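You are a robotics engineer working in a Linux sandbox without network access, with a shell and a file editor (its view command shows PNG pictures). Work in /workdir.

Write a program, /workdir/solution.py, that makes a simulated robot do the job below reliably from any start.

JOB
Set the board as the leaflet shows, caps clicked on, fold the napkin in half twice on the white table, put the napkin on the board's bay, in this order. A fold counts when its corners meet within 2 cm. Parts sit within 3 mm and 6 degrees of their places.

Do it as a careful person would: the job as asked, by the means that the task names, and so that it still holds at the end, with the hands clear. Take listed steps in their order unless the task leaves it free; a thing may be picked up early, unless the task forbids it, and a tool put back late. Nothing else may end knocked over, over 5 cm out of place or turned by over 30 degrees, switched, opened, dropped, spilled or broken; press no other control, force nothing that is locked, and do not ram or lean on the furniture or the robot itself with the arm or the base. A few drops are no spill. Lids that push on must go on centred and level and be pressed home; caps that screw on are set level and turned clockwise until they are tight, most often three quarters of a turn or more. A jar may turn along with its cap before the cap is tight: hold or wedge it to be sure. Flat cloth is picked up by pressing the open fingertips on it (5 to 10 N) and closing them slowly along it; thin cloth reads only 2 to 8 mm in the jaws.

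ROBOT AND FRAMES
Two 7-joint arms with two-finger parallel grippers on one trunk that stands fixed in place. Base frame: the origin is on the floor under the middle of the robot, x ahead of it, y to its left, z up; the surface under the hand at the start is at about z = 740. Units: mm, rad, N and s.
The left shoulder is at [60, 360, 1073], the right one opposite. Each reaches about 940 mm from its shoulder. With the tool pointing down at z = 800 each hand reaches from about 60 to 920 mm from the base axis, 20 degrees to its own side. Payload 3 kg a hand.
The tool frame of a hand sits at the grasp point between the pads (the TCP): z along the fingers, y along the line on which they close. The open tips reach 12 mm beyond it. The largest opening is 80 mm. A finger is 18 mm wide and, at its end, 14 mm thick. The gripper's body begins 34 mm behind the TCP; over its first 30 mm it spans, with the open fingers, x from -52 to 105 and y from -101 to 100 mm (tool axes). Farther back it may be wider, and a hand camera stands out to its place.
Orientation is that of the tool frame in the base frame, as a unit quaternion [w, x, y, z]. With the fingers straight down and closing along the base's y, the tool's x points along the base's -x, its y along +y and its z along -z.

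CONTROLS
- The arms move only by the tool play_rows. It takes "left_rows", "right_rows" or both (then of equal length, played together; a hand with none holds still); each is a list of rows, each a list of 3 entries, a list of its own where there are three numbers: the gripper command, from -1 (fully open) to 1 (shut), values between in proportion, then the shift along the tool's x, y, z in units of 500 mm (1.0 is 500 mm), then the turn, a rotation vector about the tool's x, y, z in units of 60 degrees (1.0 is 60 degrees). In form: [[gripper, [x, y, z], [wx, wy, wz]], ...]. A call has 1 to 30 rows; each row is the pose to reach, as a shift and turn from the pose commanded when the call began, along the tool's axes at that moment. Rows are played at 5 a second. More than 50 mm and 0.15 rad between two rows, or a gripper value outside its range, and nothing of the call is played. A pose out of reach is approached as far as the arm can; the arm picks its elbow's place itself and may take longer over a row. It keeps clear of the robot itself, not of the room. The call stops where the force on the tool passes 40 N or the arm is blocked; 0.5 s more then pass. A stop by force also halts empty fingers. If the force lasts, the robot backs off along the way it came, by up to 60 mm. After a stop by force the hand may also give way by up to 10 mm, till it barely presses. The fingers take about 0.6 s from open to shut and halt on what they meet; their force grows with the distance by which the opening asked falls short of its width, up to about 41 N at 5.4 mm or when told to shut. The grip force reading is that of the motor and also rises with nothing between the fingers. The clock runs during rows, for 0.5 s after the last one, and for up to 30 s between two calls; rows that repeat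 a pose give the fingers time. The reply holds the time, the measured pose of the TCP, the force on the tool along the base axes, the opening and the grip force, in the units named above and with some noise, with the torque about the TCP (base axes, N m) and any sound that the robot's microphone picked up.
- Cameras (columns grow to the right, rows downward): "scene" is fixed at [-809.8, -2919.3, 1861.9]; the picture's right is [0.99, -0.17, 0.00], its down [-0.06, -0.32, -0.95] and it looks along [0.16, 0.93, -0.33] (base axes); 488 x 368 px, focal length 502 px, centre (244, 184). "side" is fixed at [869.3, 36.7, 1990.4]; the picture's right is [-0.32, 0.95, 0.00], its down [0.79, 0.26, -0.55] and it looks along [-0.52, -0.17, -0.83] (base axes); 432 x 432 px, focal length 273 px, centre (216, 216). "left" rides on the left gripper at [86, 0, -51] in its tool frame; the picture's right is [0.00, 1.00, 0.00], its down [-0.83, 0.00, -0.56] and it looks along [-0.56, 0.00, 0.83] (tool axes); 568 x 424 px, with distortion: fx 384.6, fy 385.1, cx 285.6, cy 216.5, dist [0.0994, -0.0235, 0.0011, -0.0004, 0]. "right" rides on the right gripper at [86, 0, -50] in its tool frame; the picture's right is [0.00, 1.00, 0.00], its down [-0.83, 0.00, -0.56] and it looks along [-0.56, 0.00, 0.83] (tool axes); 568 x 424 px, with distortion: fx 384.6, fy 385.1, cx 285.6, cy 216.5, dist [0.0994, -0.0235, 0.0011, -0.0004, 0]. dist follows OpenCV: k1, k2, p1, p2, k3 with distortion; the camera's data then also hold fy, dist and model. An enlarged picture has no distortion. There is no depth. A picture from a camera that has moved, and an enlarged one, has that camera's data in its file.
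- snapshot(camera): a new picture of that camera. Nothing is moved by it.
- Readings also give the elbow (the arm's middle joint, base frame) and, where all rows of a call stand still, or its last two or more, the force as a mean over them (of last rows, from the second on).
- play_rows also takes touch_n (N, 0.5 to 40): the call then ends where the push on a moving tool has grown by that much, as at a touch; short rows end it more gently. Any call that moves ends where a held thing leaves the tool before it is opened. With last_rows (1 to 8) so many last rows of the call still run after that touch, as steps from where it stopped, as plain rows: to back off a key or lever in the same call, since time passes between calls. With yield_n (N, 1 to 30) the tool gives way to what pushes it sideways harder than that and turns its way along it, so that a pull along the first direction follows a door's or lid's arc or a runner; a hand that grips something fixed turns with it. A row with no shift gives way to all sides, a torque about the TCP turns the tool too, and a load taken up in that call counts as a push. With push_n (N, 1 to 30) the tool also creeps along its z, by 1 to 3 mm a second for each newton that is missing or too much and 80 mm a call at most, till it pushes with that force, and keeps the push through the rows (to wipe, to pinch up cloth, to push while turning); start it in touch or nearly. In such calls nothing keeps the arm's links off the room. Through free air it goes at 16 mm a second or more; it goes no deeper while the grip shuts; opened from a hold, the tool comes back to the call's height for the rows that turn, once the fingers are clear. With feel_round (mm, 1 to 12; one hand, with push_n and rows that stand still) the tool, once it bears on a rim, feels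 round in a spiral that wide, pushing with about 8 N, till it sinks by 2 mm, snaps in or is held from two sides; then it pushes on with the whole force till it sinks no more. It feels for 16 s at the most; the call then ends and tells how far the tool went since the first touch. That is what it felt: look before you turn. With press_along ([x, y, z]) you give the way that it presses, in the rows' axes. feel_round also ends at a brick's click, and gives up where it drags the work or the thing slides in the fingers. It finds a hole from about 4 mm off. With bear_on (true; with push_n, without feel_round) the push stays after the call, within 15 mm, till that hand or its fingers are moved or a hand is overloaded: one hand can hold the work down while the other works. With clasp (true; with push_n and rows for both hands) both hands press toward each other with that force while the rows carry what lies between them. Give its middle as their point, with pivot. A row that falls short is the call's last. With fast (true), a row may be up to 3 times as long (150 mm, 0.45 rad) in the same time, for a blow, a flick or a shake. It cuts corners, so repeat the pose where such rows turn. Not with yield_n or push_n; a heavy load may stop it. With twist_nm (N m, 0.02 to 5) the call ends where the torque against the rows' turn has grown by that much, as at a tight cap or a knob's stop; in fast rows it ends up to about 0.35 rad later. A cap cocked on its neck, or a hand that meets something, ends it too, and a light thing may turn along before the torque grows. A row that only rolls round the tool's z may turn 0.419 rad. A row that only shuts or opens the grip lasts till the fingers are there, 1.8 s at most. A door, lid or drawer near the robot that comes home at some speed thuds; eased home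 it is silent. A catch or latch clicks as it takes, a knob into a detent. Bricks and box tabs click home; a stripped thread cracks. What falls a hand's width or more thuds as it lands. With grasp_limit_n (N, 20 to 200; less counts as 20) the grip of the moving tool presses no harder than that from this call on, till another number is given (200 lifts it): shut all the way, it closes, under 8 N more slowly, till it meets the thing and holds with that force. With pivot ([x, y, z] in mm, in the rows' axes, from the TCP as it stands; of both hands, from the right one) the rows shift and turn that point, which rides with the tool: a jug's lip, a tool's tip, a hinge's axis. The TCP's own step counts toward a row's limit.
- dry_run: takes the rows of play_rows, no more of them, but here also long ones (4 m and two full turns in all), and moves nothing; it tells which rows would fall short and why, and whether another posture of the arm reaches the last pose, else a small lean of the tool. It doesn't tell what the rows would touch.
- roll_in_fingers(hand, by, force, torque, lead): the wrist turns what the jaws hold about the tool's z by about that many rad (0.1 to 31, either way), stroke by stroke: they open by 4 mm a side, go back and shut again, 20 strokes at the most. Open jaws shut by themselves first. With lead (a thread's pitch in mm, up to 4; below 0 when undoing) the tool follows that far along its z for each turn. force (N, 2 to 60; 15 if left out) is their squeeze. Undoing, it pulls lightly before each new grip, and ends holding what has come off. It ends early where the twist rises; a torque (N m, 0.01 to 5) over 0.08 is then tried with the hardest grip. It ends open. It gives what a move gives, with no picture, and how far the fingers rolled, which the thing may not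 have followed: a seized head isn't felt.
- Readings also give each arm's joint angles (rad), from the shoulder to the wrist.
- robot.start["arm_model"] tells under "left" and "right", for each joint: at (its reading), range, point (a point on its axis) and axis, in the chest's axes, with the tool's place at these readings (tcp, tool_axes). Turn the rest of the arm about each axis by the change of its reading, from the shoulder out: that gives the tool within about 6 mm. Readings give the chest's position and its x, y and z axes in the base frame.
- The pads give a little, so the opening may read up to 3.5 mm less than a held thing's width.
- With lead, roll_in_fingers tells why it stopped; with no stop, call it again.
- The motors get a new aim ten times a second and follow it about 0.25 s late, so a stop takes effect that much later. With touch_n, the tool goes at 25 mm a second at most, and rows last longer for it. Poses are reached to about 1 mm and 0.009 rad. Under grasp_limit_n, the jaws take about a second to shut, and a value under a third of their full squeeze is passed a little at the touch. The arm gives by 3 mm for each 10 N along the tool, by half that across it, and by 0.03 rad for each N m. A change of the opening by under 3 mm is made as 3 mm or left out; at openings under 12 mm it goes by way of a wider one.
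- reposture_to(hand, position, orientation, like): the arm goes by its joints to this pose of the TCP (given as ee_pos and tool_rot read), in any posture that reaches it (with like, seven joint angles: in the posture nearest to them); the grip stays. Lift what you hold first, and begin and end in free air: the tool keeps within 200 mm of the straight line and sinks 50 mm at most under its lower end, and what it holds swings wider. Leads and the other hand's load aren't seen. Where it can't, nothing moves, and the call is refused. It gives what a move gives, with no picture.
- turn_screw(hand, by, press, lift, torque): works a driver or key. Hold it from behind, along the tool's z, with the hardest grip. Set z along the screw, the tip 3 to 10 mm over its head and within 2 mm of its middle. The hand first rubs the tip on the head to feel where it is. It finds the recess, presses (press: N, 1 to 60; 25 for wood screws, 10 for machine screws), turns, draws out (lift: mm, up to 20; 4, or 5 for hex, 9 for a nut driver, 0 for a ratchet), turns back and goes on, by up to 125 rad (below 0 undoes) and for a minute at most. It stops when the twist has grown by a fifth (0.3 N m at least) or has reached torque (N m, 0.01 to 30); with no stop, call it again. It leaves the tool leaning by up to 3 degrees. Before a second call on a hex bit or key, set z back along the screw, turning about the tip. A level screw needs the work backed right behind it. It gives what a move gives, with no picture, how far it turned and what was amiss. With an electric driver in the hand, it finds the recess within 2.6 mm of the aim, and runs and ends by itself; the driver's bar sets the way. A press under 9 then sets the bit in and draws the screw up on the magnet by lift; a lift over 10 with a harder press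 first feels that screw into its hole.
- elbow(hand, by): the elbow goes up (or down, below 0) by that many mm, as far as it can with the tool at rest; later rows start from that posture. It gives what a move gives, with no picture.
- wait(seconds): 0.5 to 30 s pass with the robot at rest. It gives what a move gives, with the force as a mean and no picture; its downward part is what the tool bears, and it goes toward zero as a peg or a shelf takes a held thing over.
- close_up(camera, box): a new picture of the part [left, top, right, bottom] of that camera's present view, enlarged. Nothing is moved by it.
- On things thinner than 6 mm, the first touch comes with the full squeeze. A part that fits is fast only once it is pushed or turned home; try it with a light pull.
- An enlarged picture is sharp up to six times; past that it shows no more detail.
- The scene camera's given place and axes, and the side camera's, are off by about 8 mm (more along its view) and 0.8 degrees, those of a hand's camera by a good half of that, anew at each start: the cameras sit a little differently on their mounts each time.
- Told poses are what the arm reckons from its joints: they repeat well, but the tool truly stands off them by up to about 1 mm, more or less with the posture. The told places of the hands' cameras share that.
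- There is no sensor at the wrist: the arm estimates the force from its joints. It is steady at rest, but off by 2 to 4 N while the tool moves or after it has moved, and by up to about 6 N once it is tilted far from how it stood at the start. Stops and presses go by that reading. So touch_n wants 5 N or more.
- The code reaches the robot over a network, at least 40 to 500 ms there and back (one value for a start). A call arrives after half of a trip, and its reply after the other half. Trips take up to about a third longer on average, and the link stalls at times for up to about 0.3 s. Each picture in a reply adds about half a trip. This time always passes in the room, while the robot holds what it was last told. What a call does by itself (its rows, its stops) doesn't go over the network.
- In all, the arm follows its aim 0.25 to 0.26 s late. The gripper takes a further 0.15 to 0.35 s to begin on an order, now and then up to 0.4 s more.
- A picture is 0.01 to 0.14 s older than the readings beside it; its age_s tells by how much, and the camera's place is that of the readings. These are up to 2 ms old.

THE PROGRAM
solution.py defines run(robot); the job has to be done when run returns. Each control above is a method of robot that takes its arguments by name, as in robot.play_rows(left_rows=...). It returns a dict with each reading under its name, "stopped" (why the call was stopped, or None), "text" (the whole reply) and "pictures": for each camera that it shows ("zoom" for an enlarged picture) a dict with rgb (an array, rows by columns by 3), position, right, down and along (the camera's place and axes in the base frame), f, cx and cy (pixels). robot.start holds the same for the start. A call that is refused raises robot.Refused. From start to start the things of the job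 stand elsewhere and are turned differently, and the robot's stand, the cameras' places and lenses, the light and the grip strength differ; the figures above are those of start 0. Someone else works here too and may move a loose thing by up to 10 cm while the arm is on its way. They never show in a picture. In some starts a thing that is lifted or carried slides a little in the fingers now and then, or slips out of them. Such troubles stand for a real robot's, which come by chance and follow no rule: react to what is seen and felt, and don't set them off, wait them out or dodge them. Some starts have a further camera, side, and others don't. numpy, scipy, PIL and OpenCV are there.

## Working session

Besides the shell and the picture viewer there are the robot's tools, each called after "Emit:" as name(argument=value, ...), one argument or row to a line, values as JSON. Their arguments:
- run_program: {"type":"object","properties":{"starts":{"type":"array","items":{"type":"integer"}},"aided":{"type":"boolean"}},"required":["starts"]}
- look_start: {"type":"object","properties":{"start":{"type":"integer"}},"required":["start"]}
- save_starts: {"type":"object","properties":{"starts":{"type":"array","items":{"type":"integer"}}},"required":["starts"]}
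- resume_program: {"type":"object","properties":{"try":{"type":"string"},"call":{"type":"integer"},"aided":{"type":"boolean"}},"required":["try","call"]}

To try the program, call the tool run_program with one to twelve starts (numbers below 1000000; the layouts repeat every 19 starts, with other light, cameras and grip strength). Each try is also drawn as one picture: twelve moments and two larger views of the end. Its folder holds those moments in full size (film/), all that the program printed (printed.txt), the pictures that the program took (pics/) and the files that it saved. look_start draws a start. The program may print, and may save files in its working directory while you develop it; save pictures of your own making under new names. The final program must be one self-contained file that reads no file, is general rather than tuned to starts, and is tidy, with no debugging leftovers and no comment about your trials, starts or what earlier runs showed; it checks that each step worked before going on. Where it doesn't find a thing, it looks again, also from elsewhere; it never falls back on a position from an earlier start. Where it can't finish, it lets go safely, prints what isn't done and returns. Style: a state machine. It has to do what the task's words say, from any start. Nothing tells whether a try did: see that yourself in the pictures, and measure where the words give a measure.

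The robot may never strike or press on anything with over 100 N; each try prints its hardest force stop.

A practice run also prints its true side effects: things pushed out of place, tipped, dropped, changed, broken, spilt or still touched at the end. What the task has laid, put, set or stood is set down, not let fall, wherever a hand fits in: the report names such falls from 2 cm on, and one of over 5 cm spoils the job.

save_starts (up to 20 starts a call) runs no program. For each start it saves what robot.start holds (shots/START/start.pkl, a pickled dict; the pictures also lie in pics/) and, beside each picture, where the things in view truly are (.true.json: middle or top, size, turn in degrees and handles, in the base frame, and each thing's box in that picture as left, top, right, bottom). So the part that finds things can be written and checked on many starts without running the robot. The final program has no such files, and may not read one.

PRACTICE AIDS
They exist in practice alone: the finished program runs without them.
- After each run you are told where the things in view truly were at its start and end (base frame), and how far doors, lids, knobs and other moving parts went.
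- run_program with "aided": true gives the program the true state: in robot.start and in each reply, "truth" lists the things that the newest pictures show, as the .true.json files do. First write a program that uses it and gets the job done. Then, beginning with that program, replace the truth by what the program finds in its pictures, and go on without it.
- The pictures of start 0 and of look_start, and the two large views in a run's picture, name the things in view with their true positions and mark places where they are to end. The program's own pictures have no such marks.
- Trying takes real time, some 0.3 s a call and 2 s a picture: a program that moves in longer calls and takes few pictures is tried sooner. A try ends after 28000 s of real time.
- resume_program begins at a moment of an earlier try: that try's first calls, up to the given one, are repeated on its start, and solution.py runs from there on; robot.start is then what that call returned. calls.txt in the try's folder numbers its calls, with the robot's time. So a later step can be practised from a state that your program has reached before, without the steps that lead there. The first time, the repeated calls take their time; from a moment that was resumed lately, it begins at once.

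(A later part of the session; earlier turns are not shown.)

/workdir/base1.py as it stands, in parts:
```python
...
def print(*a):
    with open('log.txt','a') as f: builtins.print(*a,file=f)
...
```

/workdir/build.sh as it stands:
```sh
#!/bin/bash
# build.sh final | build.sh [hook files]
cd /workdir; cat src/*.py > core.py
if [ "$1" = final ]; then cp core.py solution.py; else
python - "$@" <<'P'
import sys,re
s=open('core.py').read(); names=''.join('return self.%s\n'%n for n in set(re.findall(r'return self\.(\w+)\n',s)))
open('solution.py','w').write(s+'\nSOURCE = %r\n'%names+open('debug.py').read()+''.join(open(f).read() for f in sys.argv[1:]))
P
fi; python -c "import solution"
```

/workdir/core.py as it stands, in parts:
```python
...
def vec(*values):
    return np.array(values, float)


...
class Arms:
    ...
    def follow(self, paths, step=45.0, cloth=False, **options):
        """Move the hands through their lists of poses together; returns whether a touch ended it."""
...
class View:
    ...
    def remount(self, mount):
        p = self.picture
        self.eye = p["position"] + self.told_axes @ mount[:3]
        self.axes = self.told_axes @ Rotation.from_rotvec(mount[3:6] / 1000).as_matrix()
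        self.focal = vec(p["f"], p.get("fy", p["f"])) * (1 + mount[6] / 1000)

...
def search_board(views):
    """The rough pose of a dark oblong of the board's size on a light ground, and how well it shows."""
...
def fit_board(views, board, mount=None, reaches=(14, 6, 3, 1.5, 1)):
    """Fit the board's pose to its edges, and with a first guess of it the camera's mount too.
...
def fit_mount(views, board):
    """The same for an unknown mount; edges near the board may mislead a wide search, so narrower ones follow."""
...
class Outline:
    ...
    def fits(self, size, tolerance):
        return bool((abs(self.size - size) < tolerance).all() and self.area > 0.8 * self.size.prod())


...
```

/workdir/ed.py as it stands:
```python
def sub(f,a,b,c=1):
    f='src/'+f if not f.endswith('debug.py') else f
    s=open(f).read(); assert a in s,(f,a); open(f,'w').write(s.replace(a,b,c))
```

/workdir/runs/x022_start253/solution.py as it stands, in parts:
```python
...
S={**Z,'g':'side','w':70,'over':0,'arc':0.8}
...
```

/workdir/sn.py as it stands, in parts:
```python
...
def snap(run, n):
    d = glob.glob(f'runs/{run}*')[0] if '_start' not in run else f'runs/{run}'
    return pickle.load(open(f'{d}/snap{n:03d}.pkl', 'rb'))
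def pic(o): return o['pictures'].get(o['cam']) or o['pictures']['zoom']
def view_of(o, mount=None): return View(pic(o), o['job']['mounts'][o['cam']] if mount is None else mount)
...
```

```bash
cd /workdir; grep -E 'STATE (find|calib|survey|inject|search|examine|fetch|release|put_back|recover)|FAIL|NOTE (scan|glass|\[)' runs/050_start966/log.txt | cut -c1-220; cat src/30_board.py; python sn.py 050_start966 4 0.55 1 2 3 4 5 6 7 8
```

```text
STATE find_board  t=0 real=0
FAIL find_board Failed('the board is not to be seen') 
STATE recover  t=43 real=69
STATE find_board  t=43 real=69
STATE calibrate  t=59 real=91
NOTE [ 464.9 -159.9    0.2] {'right': array([ 1.,  3., 13.,  4.,  2., -0.,  2.]), 'left': array([ 3., -4., 17., 10., -2., -9., -6.])}
STATE survey  t=129 real=186
NOTE glass left [696.  197.7 833.  -14.3   0. ] [589.7 -94.5 846.  -40.6   0. ] True 0
STATE inject
STATE recover glass t=195 real=289
STATE search glass t=198 real=294
NOTE scan glass 0.21 [620.8 125.2 769. ] [ 0.9 -0.4  0. ] 0.16 [578.4  69.7 769. ] [-0.1 -1.   0. ] 0.13 [565.6  31.7 769. ] [ 0.4 -0.9  0. ]
STATE examine glass t=207 real=324
NOTE scan glass 0.24 [624.  125.3 769. ] [ 0.9 -0.4  0. ] 0.11 [614.  65. 769.] [-0.5 -0.9  0. ] 0.11 [578.6  75.9 768.4] [-0.  -1.  -0.2]
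NOTE glass left [657.9 110.4 769.  -23.7  30. ] [ 460.5 -170.7  782.   -34.    30. ] False 108
STATE release glass t=287 real=451
STATE examine glass t=290 real=456
NOTE scan glass 0.21 [ 430.5 -150.6  782. ] [ 0.8 -0.6  0. ] 0.14 [ 430.5 -152.1  782. ] [-0.8  0.6  0. ] 0.12 [ 441.6 -125.3  782. ] [ 1. -0.  0.]
NOTE glass right [ 461.1 -171.4  782.   -34.1  -50. ] [ 434.1 -148.5  848.5   29.5   33.5] False 33
STATE release glass t=358 real=578
STATE examine glass t=362 real=584
NOTE scan glass 0.27 [ 426.2 -153.   809. ] [0. 0. 1.] 0.14 [ 474.6 -135.4  809. ] [0. 0. 1.] 0.14 [ 469.1 -118.9  782. ] [-0.1 -1.   0. ]
NOTE glass right [ 426.2 -153.   846.    29.5    0. ] [589.7 -94.5 846.   26.6   0. ] True 0
STATE release glass t=427 real=694
# ---------------------------------------------------------------- the board

BOARD_HALF = vec(167.5, 105.0)
BOARD_TOP = TABLE + 21.5
BAY = (-160.0, 30.4, 97.4)
BAY_MIDDLE = vec(-65.0, 0.0)
BAY_FLOOR = TABLE + 13
BAY_SPOTS = [(-35.0, 10.0), (-105.0, 10.0), (-65.0, -55.0), (-65.0, 65.0)]
RECESS_FLOOR = TABLE + 13
TABLE_CORNER = vec(-205.0, -222.0)      # the white table's near right corner, in the board's axes
RECESSES = {"cup": (125.0, -62.0, 27.0), "glass": (125.0, 65.0, 28.0),
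            "dish": (66.0, 5.0, 22.6), "atomiser": (57.7, -74.0, 11.3)}


def on_board(board, x, y, z=BOARD_TOP):
    """A point given in the axes of the board, whose pose is (x, y, heading)."""
    return vec(board[0], board[1], z) + turn("z", board[2]) @ vec(x, y, 0)


def in_board_axes(board, points):
    return (points[..., :2] - board[:2]) @ turn("z", board[2])[:2, :2]


def ground(board, points):
    """The height of the table or the board under the points."""
    x, y = np.moveaxis(in_board_axes(board, points), -1, 0)
    sunk = (x > BAY[0]) & (x < BAY[1]) & (abs(y) < BAY[2])
    on_it = (abs(x) < BOARD_HALF[0]) & (abs(y) < BOARD_HALF[1])
    return np.where(sunk, BAY_FLOOR, np.where(on_it, BOARD_TOP, TABLE))


def board_edges(board, eye):
    """Points and tangents of the board's edges in its own axes, and which are on its outline."""
    a, b = BOARD_HALF
    eye = turn("z", -board[2]) @ (eye - vec(board[0], board[1], 0))
    outer = [(a, -b), (a, b), (-a, b), (-a, -b)]
    inner = [(BAY[1], -BAY[2]), (BAY[1], BAY[2]), (BAY[0], BAY[2]), (BAY[0], -BAY[2])]
    side_shows = [eye[0] > a, eye[1] > b, eye[0] < -a, eye[1] < -b]
    points, tangents = [], []
    steps = np.linspace(0.03, 0.97, 40)[:, None]
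    for corners in (outer, inner):
        for i in range(4):
            z = TABLE + 0.5 if corners is outer and side_shows[i] else BOARD_TOP
            start, end = vec(*corners[i], z), vec(*corners[(i + 1) % 4], z)
            points.append(start + steps * (end - start))
            tangents.append(np.tile(unit(end - start), (len(steps), 1)))
    angles = np.linspace(0, 2 * np.pi, 40, endpoint=False)
    outward = np.stack([np.cos(angles), np.sin(angles), 0 * angles], 1)
    for x, y, radius in RECESSES.values():
        points.append(vec(x, y, BOARD_TOP) + radius * outward)
        tangents.append(np.cross(UP, outward))
    points = np.concatenate(points)
    return points, np.concatenate(tangents), np.arange(len(points)) < 4 * len(steps)


def to_base(board, points):
    return points @ turn("z", board[2]).T + vec(board[0], board[1], 0)


def search_board(views):
    """The rough pose of a dark oblong of the board's size on a light ground, and how well it shows."""
    step = 4.0
    xs, ys = np.arange(50, 1150, step), np.arange(-800, 800, step)
    total, count = 0.0, 0.0
    for view in views:
        red, green, blue = np.moveaxis(cv2.GaussianBlur(view.rgb, (0, 0), 1.5), -1, 0)
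        cloth = (red > 1.7 * green) & (green < 1.12 * blue)
        shade = np.log(np.where(cloth, np.percentile(green, 90), green) + 10)
        shade, valid = view.flat(np.float32(shade), xs, ys, BOARD_TOP - 4)
        total, count = total + shade * valid, count + valid
    known = np.float32(count > 0)
    shade = np.float32(total / np.maximum(count, 1))
    offsets = grid(span(220, step), span(220, step))
    side = len(span(220, step))
    best = (-1.0, None)
    for angle in span(30, 3):
        local = offsets @ turn("z", angle)[:2, :2]
        contrasts = []
        for axis, sign in ((0, 1), (0, -1), (1, 1), (1, -1)):
            out = sign * local[:, axis] - BOARD_HALF[axis]
            beside = abs(local[:, 1 - axis]) < BOARD_HALF[1 - axis]
            means = []
            for band in ((out > 3) & (out < 16), (out < -3) & (out > -16)):
                kernel = np.float32(band & beside).reshape(side, side) / (band & beside).sum()
                seen = cv2.filter2D(known, -1, kernel)
                means.append(np.where(seen > 0.4, cv2.filter2D(shade, -1, kernel) / np.maximum(seen, 0.4), np.nan))
            contrasts.append(np.tanh(np.nan_to_num(means[0] - means[1])))
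        score = np.mean(contrasts, 0)
        i, j = np.unravel_index(score.argmax(), score.shape)
        if score[i, j] > best[0]:
            best = (float(score[i, j]), vec(xs[i], ys[j], angle))
    return best[1], best[0]


def rising_edges(view, points, tangents, reach):
    """For each point of the board's edges: the strongest dark-to-light step outward, within reach."""
    pixels, normals = view.normals(points, tangents)
    outward = view.project(points + 0.2 * np.cross(tangents, UP)) - pixels
    normals = normals * np.sign((normals * outward).sum(1))[:, None]
    offsets = span(np.ceil(reach) + 1, 0.5)
    lines = pixels[:, None] + normals[:, None] * offsets[:, None]
    sideways = np.stack([-normals[:, 1], normals[:, 0]], 1)[:, None]
    grey = cv2.GaussianBlur(view.rgb.mean(2), (0, 0), 0.7)
    values = np.mean([sample(grey, lines + k * sideways) for k in span(2, 1)], 0)
    rise = values[:, 2:] - values[:, :-2]
    rows, peak = np.arange(len(rise)), rise[:, 1:-1].argmax(1) + 1
    before, top, after = (rise[rows, peak + k] for k in (-1, 0, 1))
    shift = offsets[peak + 1] + 0.25 * (before - after) / np.minimum(before - 2 * top + after, -1e-6)
    good = view.shows(pixels) & (top >= before) & (top >= after) & (top > 0.08 * values.mean(1) + 1)
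    return (pixels + normals * shift[:, None])[good], normals[good], good


def fit_board(views, board, mount=None, reaches=(14, 6, 3, 1.5, 1)):
    """Fit the board's pose to its edges, and with a first guess of it the camera's mount too.

    Returns the pose, the mount and the share of the edge points in view that fit.
    """
    guess = np.r_[board, [] if mount is None else mount]
    start = guess.copy()
    slack = vec(100, 100, 30, 10, 10, 18, 25, 25, 25, 20)[:len(guess)]
    share = 0.0
    for reach in reaches:
        matches, in_view = [], 0
        for view in views:
            points, tangents, outline = board_edges(guess, view.eye)
            if reach > 4:
                points, tangents = points[outline], tangents[outline]
            placed = to_base(guess, points)
            pixels_per_mm = view.focal[0] / (view.eye[2] - BOARD_TOP)
            found, normals, good = rising_edges(
                view, placed, tangents @ turn("z", guess[2]).T, max(2, reach * pixels_per_mm))
            matches.append((view, points[good], found, normals, pixels_per_mm))
            in_view += view.shows(view.project(placed)).sum()

        def misses(values):
            out = []
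            for view, points, found, normals, pixels_per_mm in matches:
                if mount is not None:
                    view.remount(values[3:])
                out.append(((view.project(to_base(values, points)) - found) * normals).sum(1) / pixels_per_mm)
            return np.concatenate(out)

        def costs(values, scale=max(0.2, reach / 8)):
            scaled = misses(values) / scale
            return np.r_[np.sign(scaled) * np.sqrt(np.log1p(scaled ** 2)), 3 * (values - start) / slack]

        guess = least_squares(costs, guess).x
        share = (abs(misses(guess)) < 0.7).sum() / max(in_view, 30)
    return guess[:3], guess[3:], share


def fit_mount(views, board):
    """The same for an unknown mount; edges near the board may mislead a wide search, so narrower ones follow."""
    for first in (14, 8, 5):
        fit = fit_board(views, board, np.zeros(7), (first, min(first, 6), 3, 1.5, 1))
        if fit[2] > 0.6:
            break
    return fit
```

View /workdir/v/a.png

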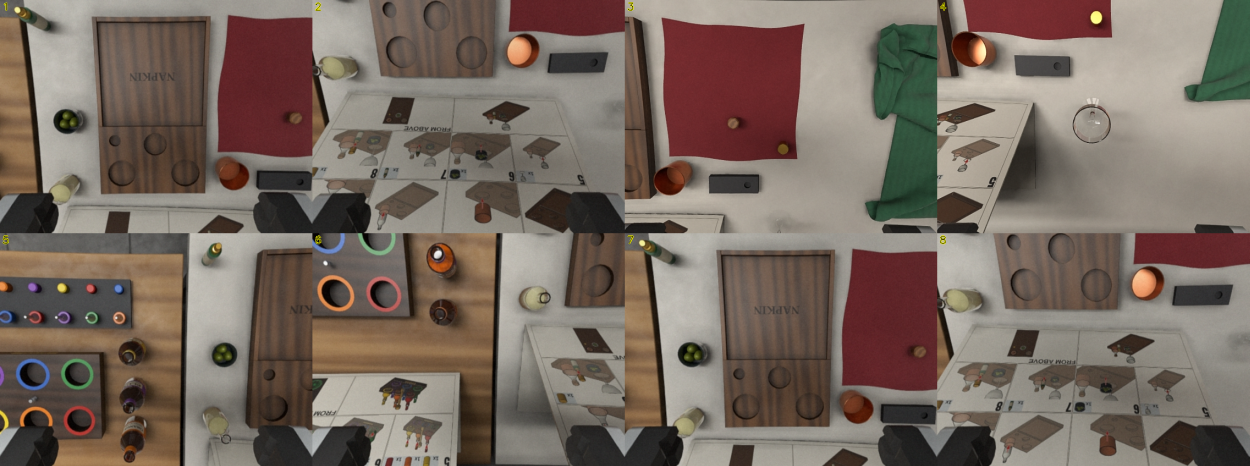

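```bash
cd /workdir; cat > t44.py <<'E'
from sn import *
for ns in ((1,2),(7,8)):
    V=[view_of(snap('050_start966',n),np.zeros(7)) for n in ns]
    r,s=search_board(V); print(r,s)
    for first in (14,8,5):
        print(first,fit_board(V,r,np.zeros(7),(first,min(first,6),3,1.5,1)))
out=[]
for d in sorted(glob.glob('runs/04[2-8]_start*')):
    try: V=[view_of(snap(d[5:],n),np.zeros(7)) for n in (1,2)]
    except Exception: continue
    r,s=search_board(V); out.append((round(s,2),round(fit_mount(V,r)[2],2),d[5:]))
print(len(out),sorted(out)[:8]); print(sorted(out,key=lambda o:o[1])[:12])
E
time python t44.py
```

```text
[ 462. -160.    0.] 0.5197188854217529
14 (array([ 437.6, -152.8,   -1.3]), array([-1.9, -7.2, -2.9, 43.5, 17.4, 16.9,  8.2]), np.float64(0.35492957746478876))
8 (array([ 485.7, -182. ,   -0.1]), array([  0.1,  -5.4,  11.7,   2.7, -47.9,  -4.7,   7. ]), np.float64(0.2618421052631579))
5 (array([ 442.9, -146.3,   -0.1]), array([ 0. ,  0.3, -1.8, 49.5,  0.1,  2.4,  3.1]), np.float64(0.22253521126760564))
[ 462. -160.    0.] 0.5181168913841248
14 (array([ 464. , -156.4,    0. ]), array([ 4.4,  0.2,  6.4, -0.7,  0.8,  0.8, 17.4]), np.float64(0.8762589928057554))
8 (array([ 463.8, -156.3,    0. ]), array([ 4.4,  0. ,  6.5, -0.6,  0.8,  0.8, 17.2]), np.float64(0.8776978417266187))
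5 (array([ 463.9, -156.4,    0. ]), array([ 4.4,  0.1,  6.4, -0.7,  0.8,  0.8, 17.4]), np.float64(0.8762589928057554))
66 [(0.54, np.float64(0.84), '042_start834'), (0.55, np.float64(0.86), '042_start779'), (0.55, np.float64(0.92), '046_start928'), (0.56, np.float64(0.73), '044_start868'), (0.56, np.float64(0.84), '042_start817'), (0.56, np.float64(0.85), '046_start912'), (0.56, np.float64(0.91), '045_start874'), (0.57, np.float64(0.72), '042_start796')]
[(0.59, np.float64(0.23), '043_start852'), (0.58, np.float64(0.25), '042_start785'), (0.58, np.float64(0.66), '045_start880'), (0.57, np.float64(0.72), '042_start796'), (0.56, np.float64(0.73), '044_start868'), (0.58, np.float64(0.73), '045_start887'), (0.58, np.float64(0.73), '045_start898'), (0.58, np.float64(0.75), '046_start917'), (0.59, np.float64(0.78), '045_start899'), (0.57, np.float64(0.78), '046_start914'), (0.57, np.float64(0.79), '043_start836'), (0.59, np.float64(0.79), '048_start933')]
real	2m52.238s
user	2m48.990s
sys	0m0.457s
```

```bash
cd /workdir; cat > t45.py <<'E'
from sn import *
r=vec(462,-160,0)
for ns in ((1,8),(7,2),(1,),(2,),(7,),(8,)):
    V=[view_of(snap('050_start966',n),np.zeros(7)) for n in ns]
    print(ns,fit_board(V,r,np.zeros(7)))
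for n in (1,2,7,8):
    o=snap('050_start966',n); print(pic(o)['position'],pic(o)['along']*100,pic(o).get('age_s'))
V=[view_of(snap('050_start966',n),np.zeros(7)) for n in (1,2)]
for k in range(1,5):
    for v in V: v.remount(np.zeros(7))
    print(fit_board(V,r,np.zeros(7),(14,6,3,1.5,1)[:k]))
E
python t45.py
```

```text
(1, 8) (array([ 462.7, -154.5,    0.1]), array([ 6.7, -1.2,  7.5, -0.9,  0.1, -0.2, 13.7]), np.float64(0.8820143884892087))
(7, 2) (array([ 465.2, -160.4,    0. ]), array([ 0.3,  1.5,  5.4, -0.4,  0.8,  1.2, 20.7]), np.float64(0.8406827880512091))
(1,) (array([ 444. , -153.2,   -0.4]), array([-0.1,  0.3, -2.6, 47. , 12.6,  1.9,  6.8]), np.float64(0.4625))
(2,) (array([ 458. , -166.4,    0. ]), array([  0.1,  -1.1,  11.4,  11.8, -11.6,  -3.9,   6.3]), np.float64(0.6278026905829597))
(7,) (array([ 448.2, -164.8,   -0.3]), array([  0. ,   0.2,  -1.6,  37.9, -14.6,  -2.4,   3.4]), np.float64(0.425))
(8,) (array([ 457.5, -166.9,    0.1]), array([  0.1,  -1.2,  11.8,  13.6, -12.9,  -4.5,   6.6]), np.float64(0.7638888888888888))
[ 412.6 -150.4 1179.4] [ 15.8  -0.3 -98.8] 0.045
[ 572.3 -100.7 1181.5] [ 32.4   0.2 -94.6] 0.019
[ 413.6 -149.8 1180. ] [ 15.5  -0.2 -98.8] 0.019
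[ 571.  -101.  1181.2] [ 33.    0.3 -94.4] 0.037
(array([ 450.2, -156.3,   -1.2]), array([-0.4, -2.2,  2. , 27.7,  6.5, 14.3,  2.6]), np.float64(0.3782608695652174))
(array([ 441.5, -153.6,   -1.5]), array([-1.2, -4.6, -0.4, 41.4, 13. , 19.2,  2.5]), np.float64(0.5043478260869565))
(array([ 436.2, -151.5,   -1.3]), array([-1. , -7.5, -1.4, 45.9, 18.9, 15.3,  4.9]), np.float64(0.35070422535211265))
(array([ 437.1, -152.2,   -1.3]), array([-1.2, -7.5, -2.5, 44.1, 17.2, 16.8,  7.2]), np.float64(0.34507042253521125))
```

```bash
cd /workdir; python - <<'E'
from ed import sub
sub('30_board.py', """    \"\"\"The same for an unknown mount; edges near the board may mislead a wide search, so narrower ones follow.\"\"\"
    for first in (14, 8, 5):
        fit = fit_board(views, board, np.zeros(7), (first, min(first, 6), 3, 1.5, 1))
""", """    \"\"\"The same for an unknown mount; other edges may mislead the search, so it is begun in several ways.\"\"\"
    for first, ahead in ((14, 0), (8, 12), (8, -12), (8, 0), (5, 0)):
        mount = vec(0, 0, ahead, 0, 0, 0, 0)
        for view in views:
            view.remount(mount)
        fit = fit_board(views, board, mount, (first, min(first, 6), 3, 1.5, 1))
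""")
E
./build.sh final; cat > t44.py <<'E'
from sn import *
import time
for d in ('050_start966','043_start852','042_start785','045_start880','042_start796'):
    V=[view_of(snap(d,n),np.zeros(7)) for n in (1,2)]
    r,s=search_board(V); print(d,fit_mount(V,r))
    for first,ahead in ((14, 0), (8, 12), (8, -12), (8, 0), (5, 0)):
        m=vec(0,0,ahead,0,0,0,0)
        for v in V: v.remount(m)
        print('   %.2f'%fit_board(V,r,m,(first,min(first,6),3,1.5,1))[2],end='')
    print()
E
time python t44.py; grep -h 'FAIL calib\|FAIL find' runs/04*/log.txt | sort | uniq -c
```

```text
050_start966 (array([ 464. , -160.5,    0.1]), array([ 0.8,  0.5,  6.7, -0.1, -0. ,  0.3, 16.4]), np.float64(0.8378378378378378))
   0.35   0.84   0.38   0.38   0.38
043_start852 (array([ 464.9, -157.5,    0.1]), array([-0. , -2.4, -1.1, -9. ,  6.8,  2.7,  9.8]), np.float64(0.8591549295774648))
   0.38   0.86   0.33   0.86   0.86
042_start785 (array([ 558.4, -211.7,    0.2]), array([-1.7, -4.4, -1.7,  7.6,  0.5, -8.5,  8.6]), np.float64(0.6244604316546762))
   0.41   0.62   0.41   0.41   0.41
045_start880 (array([ 556.7, -204.8,    0.2]), array([  4.8,  -9. , -13.9,  -3. ,  -1.1,  -5.8,  15.1]), np.float64(0.6552217453505007))
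   0.66   0.66   0.28   0.65   0.51
042_start796 (array([ 521.9, -217.5,   -0.1]), array([-8. ,  4.6, -2.8, -4.5,  1.2,  7. , 12.6]), np.float64(0.7190860215053764))
   0.72   0.72   0.72   0.72   0.72
      1 FAIL calibrate Failed('the right camera does not agree with the board') 
      1 FAIL find_board Failed('the board is not to be seen') 
real	0m20.976s
user	0m20.719s
sys	0m0.124s
```

```bash
cd /workdir; python - <<'E'
from ed import sub
sub('30_board.py', """    for first, ahead in ((14, 0), (8, 12), (8, -12), (8, 0), (5, 0)):
""", """    fits = []
    for first, ahead in ((14, 0), (8, 12), (8, -12), (8, 0), (5, 0)):
""")
sub('30_board.py', """        fit = fit_board(views, board, mount, (first, min(first, 6), 3, 1.5, 1))
        if fit[2] > 0.6:
            break
    return fit
""", """        fits.append(fit_board(views, board, mount, (first, min(first, 6), 3, 1.5, 1)))
        if fits[-1][2] > 0.7:
            break
    return max(fits, key=lambda fit: fit[2])
""")
E
./build.sh final; grep -l 'FAIL calib' runs/04*/log.txt; cat > t46.py <<'E'
from sn import *
import core
for d in sorted(glob.glob('runs/04[3-8]_start*'))[int(sys.argv[1])::2]:
    try: S=[snap(d[5:],n) for n in range(1,13)]
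    except Exception: continue
    if S[2]['job']['state']!='calibrate': continue
    B=S[2]['job']['board']; out=[]
    for sl in (slice(2,7),slice(7,12)):
        V=[view_of(o,np.zeros(7)) for o in S[sl]]; B,m,sh=fit_mount(V,B); out.append(round(float(sh),2))
    print(min(out),d[5:],out,B,flush=True)
E
(python t46.py 0 > a0.txt &  python t46.py 1 > a1.txt; wait); cat a0.txt a1.txt | sort -n | head -8; cat a0.txt a1.txt | wc -l
```

```text
runs/041_start761/log.txt
0.83 048_start932 [0.83, 0.92] [ 564.5 -109.9   -0.2]
0.84 046_start919 [0.9, 0.84] [ 464.  -211.1   -0.4]
0.85 045_start887 [0.91, 0.85] [ 564.3 -209.7    0.1]
0.85 045_start898 [0.87, 0.85] [ 563.8 -159.3    0. ]
0.86 044_start868 [0.91, 0.86] [ 565.6 -210.9    0.1]
0.86 046_start913 [0.92, 0.86] [ 565.9 -110.5    0.1]
0.86 046_start917 [0.93, 0.86] [ 564.3 -160.6    0.1]
0.87 043_start836 [0.91, 0.87] [ 516.  -159.     0.2]
53
```

```bash
cd /workdir; ./build.sh final; rm -rf src_v10; cp -r src src_v10; awk 'length>120' solution.py | head
```

```text
(no output)
```

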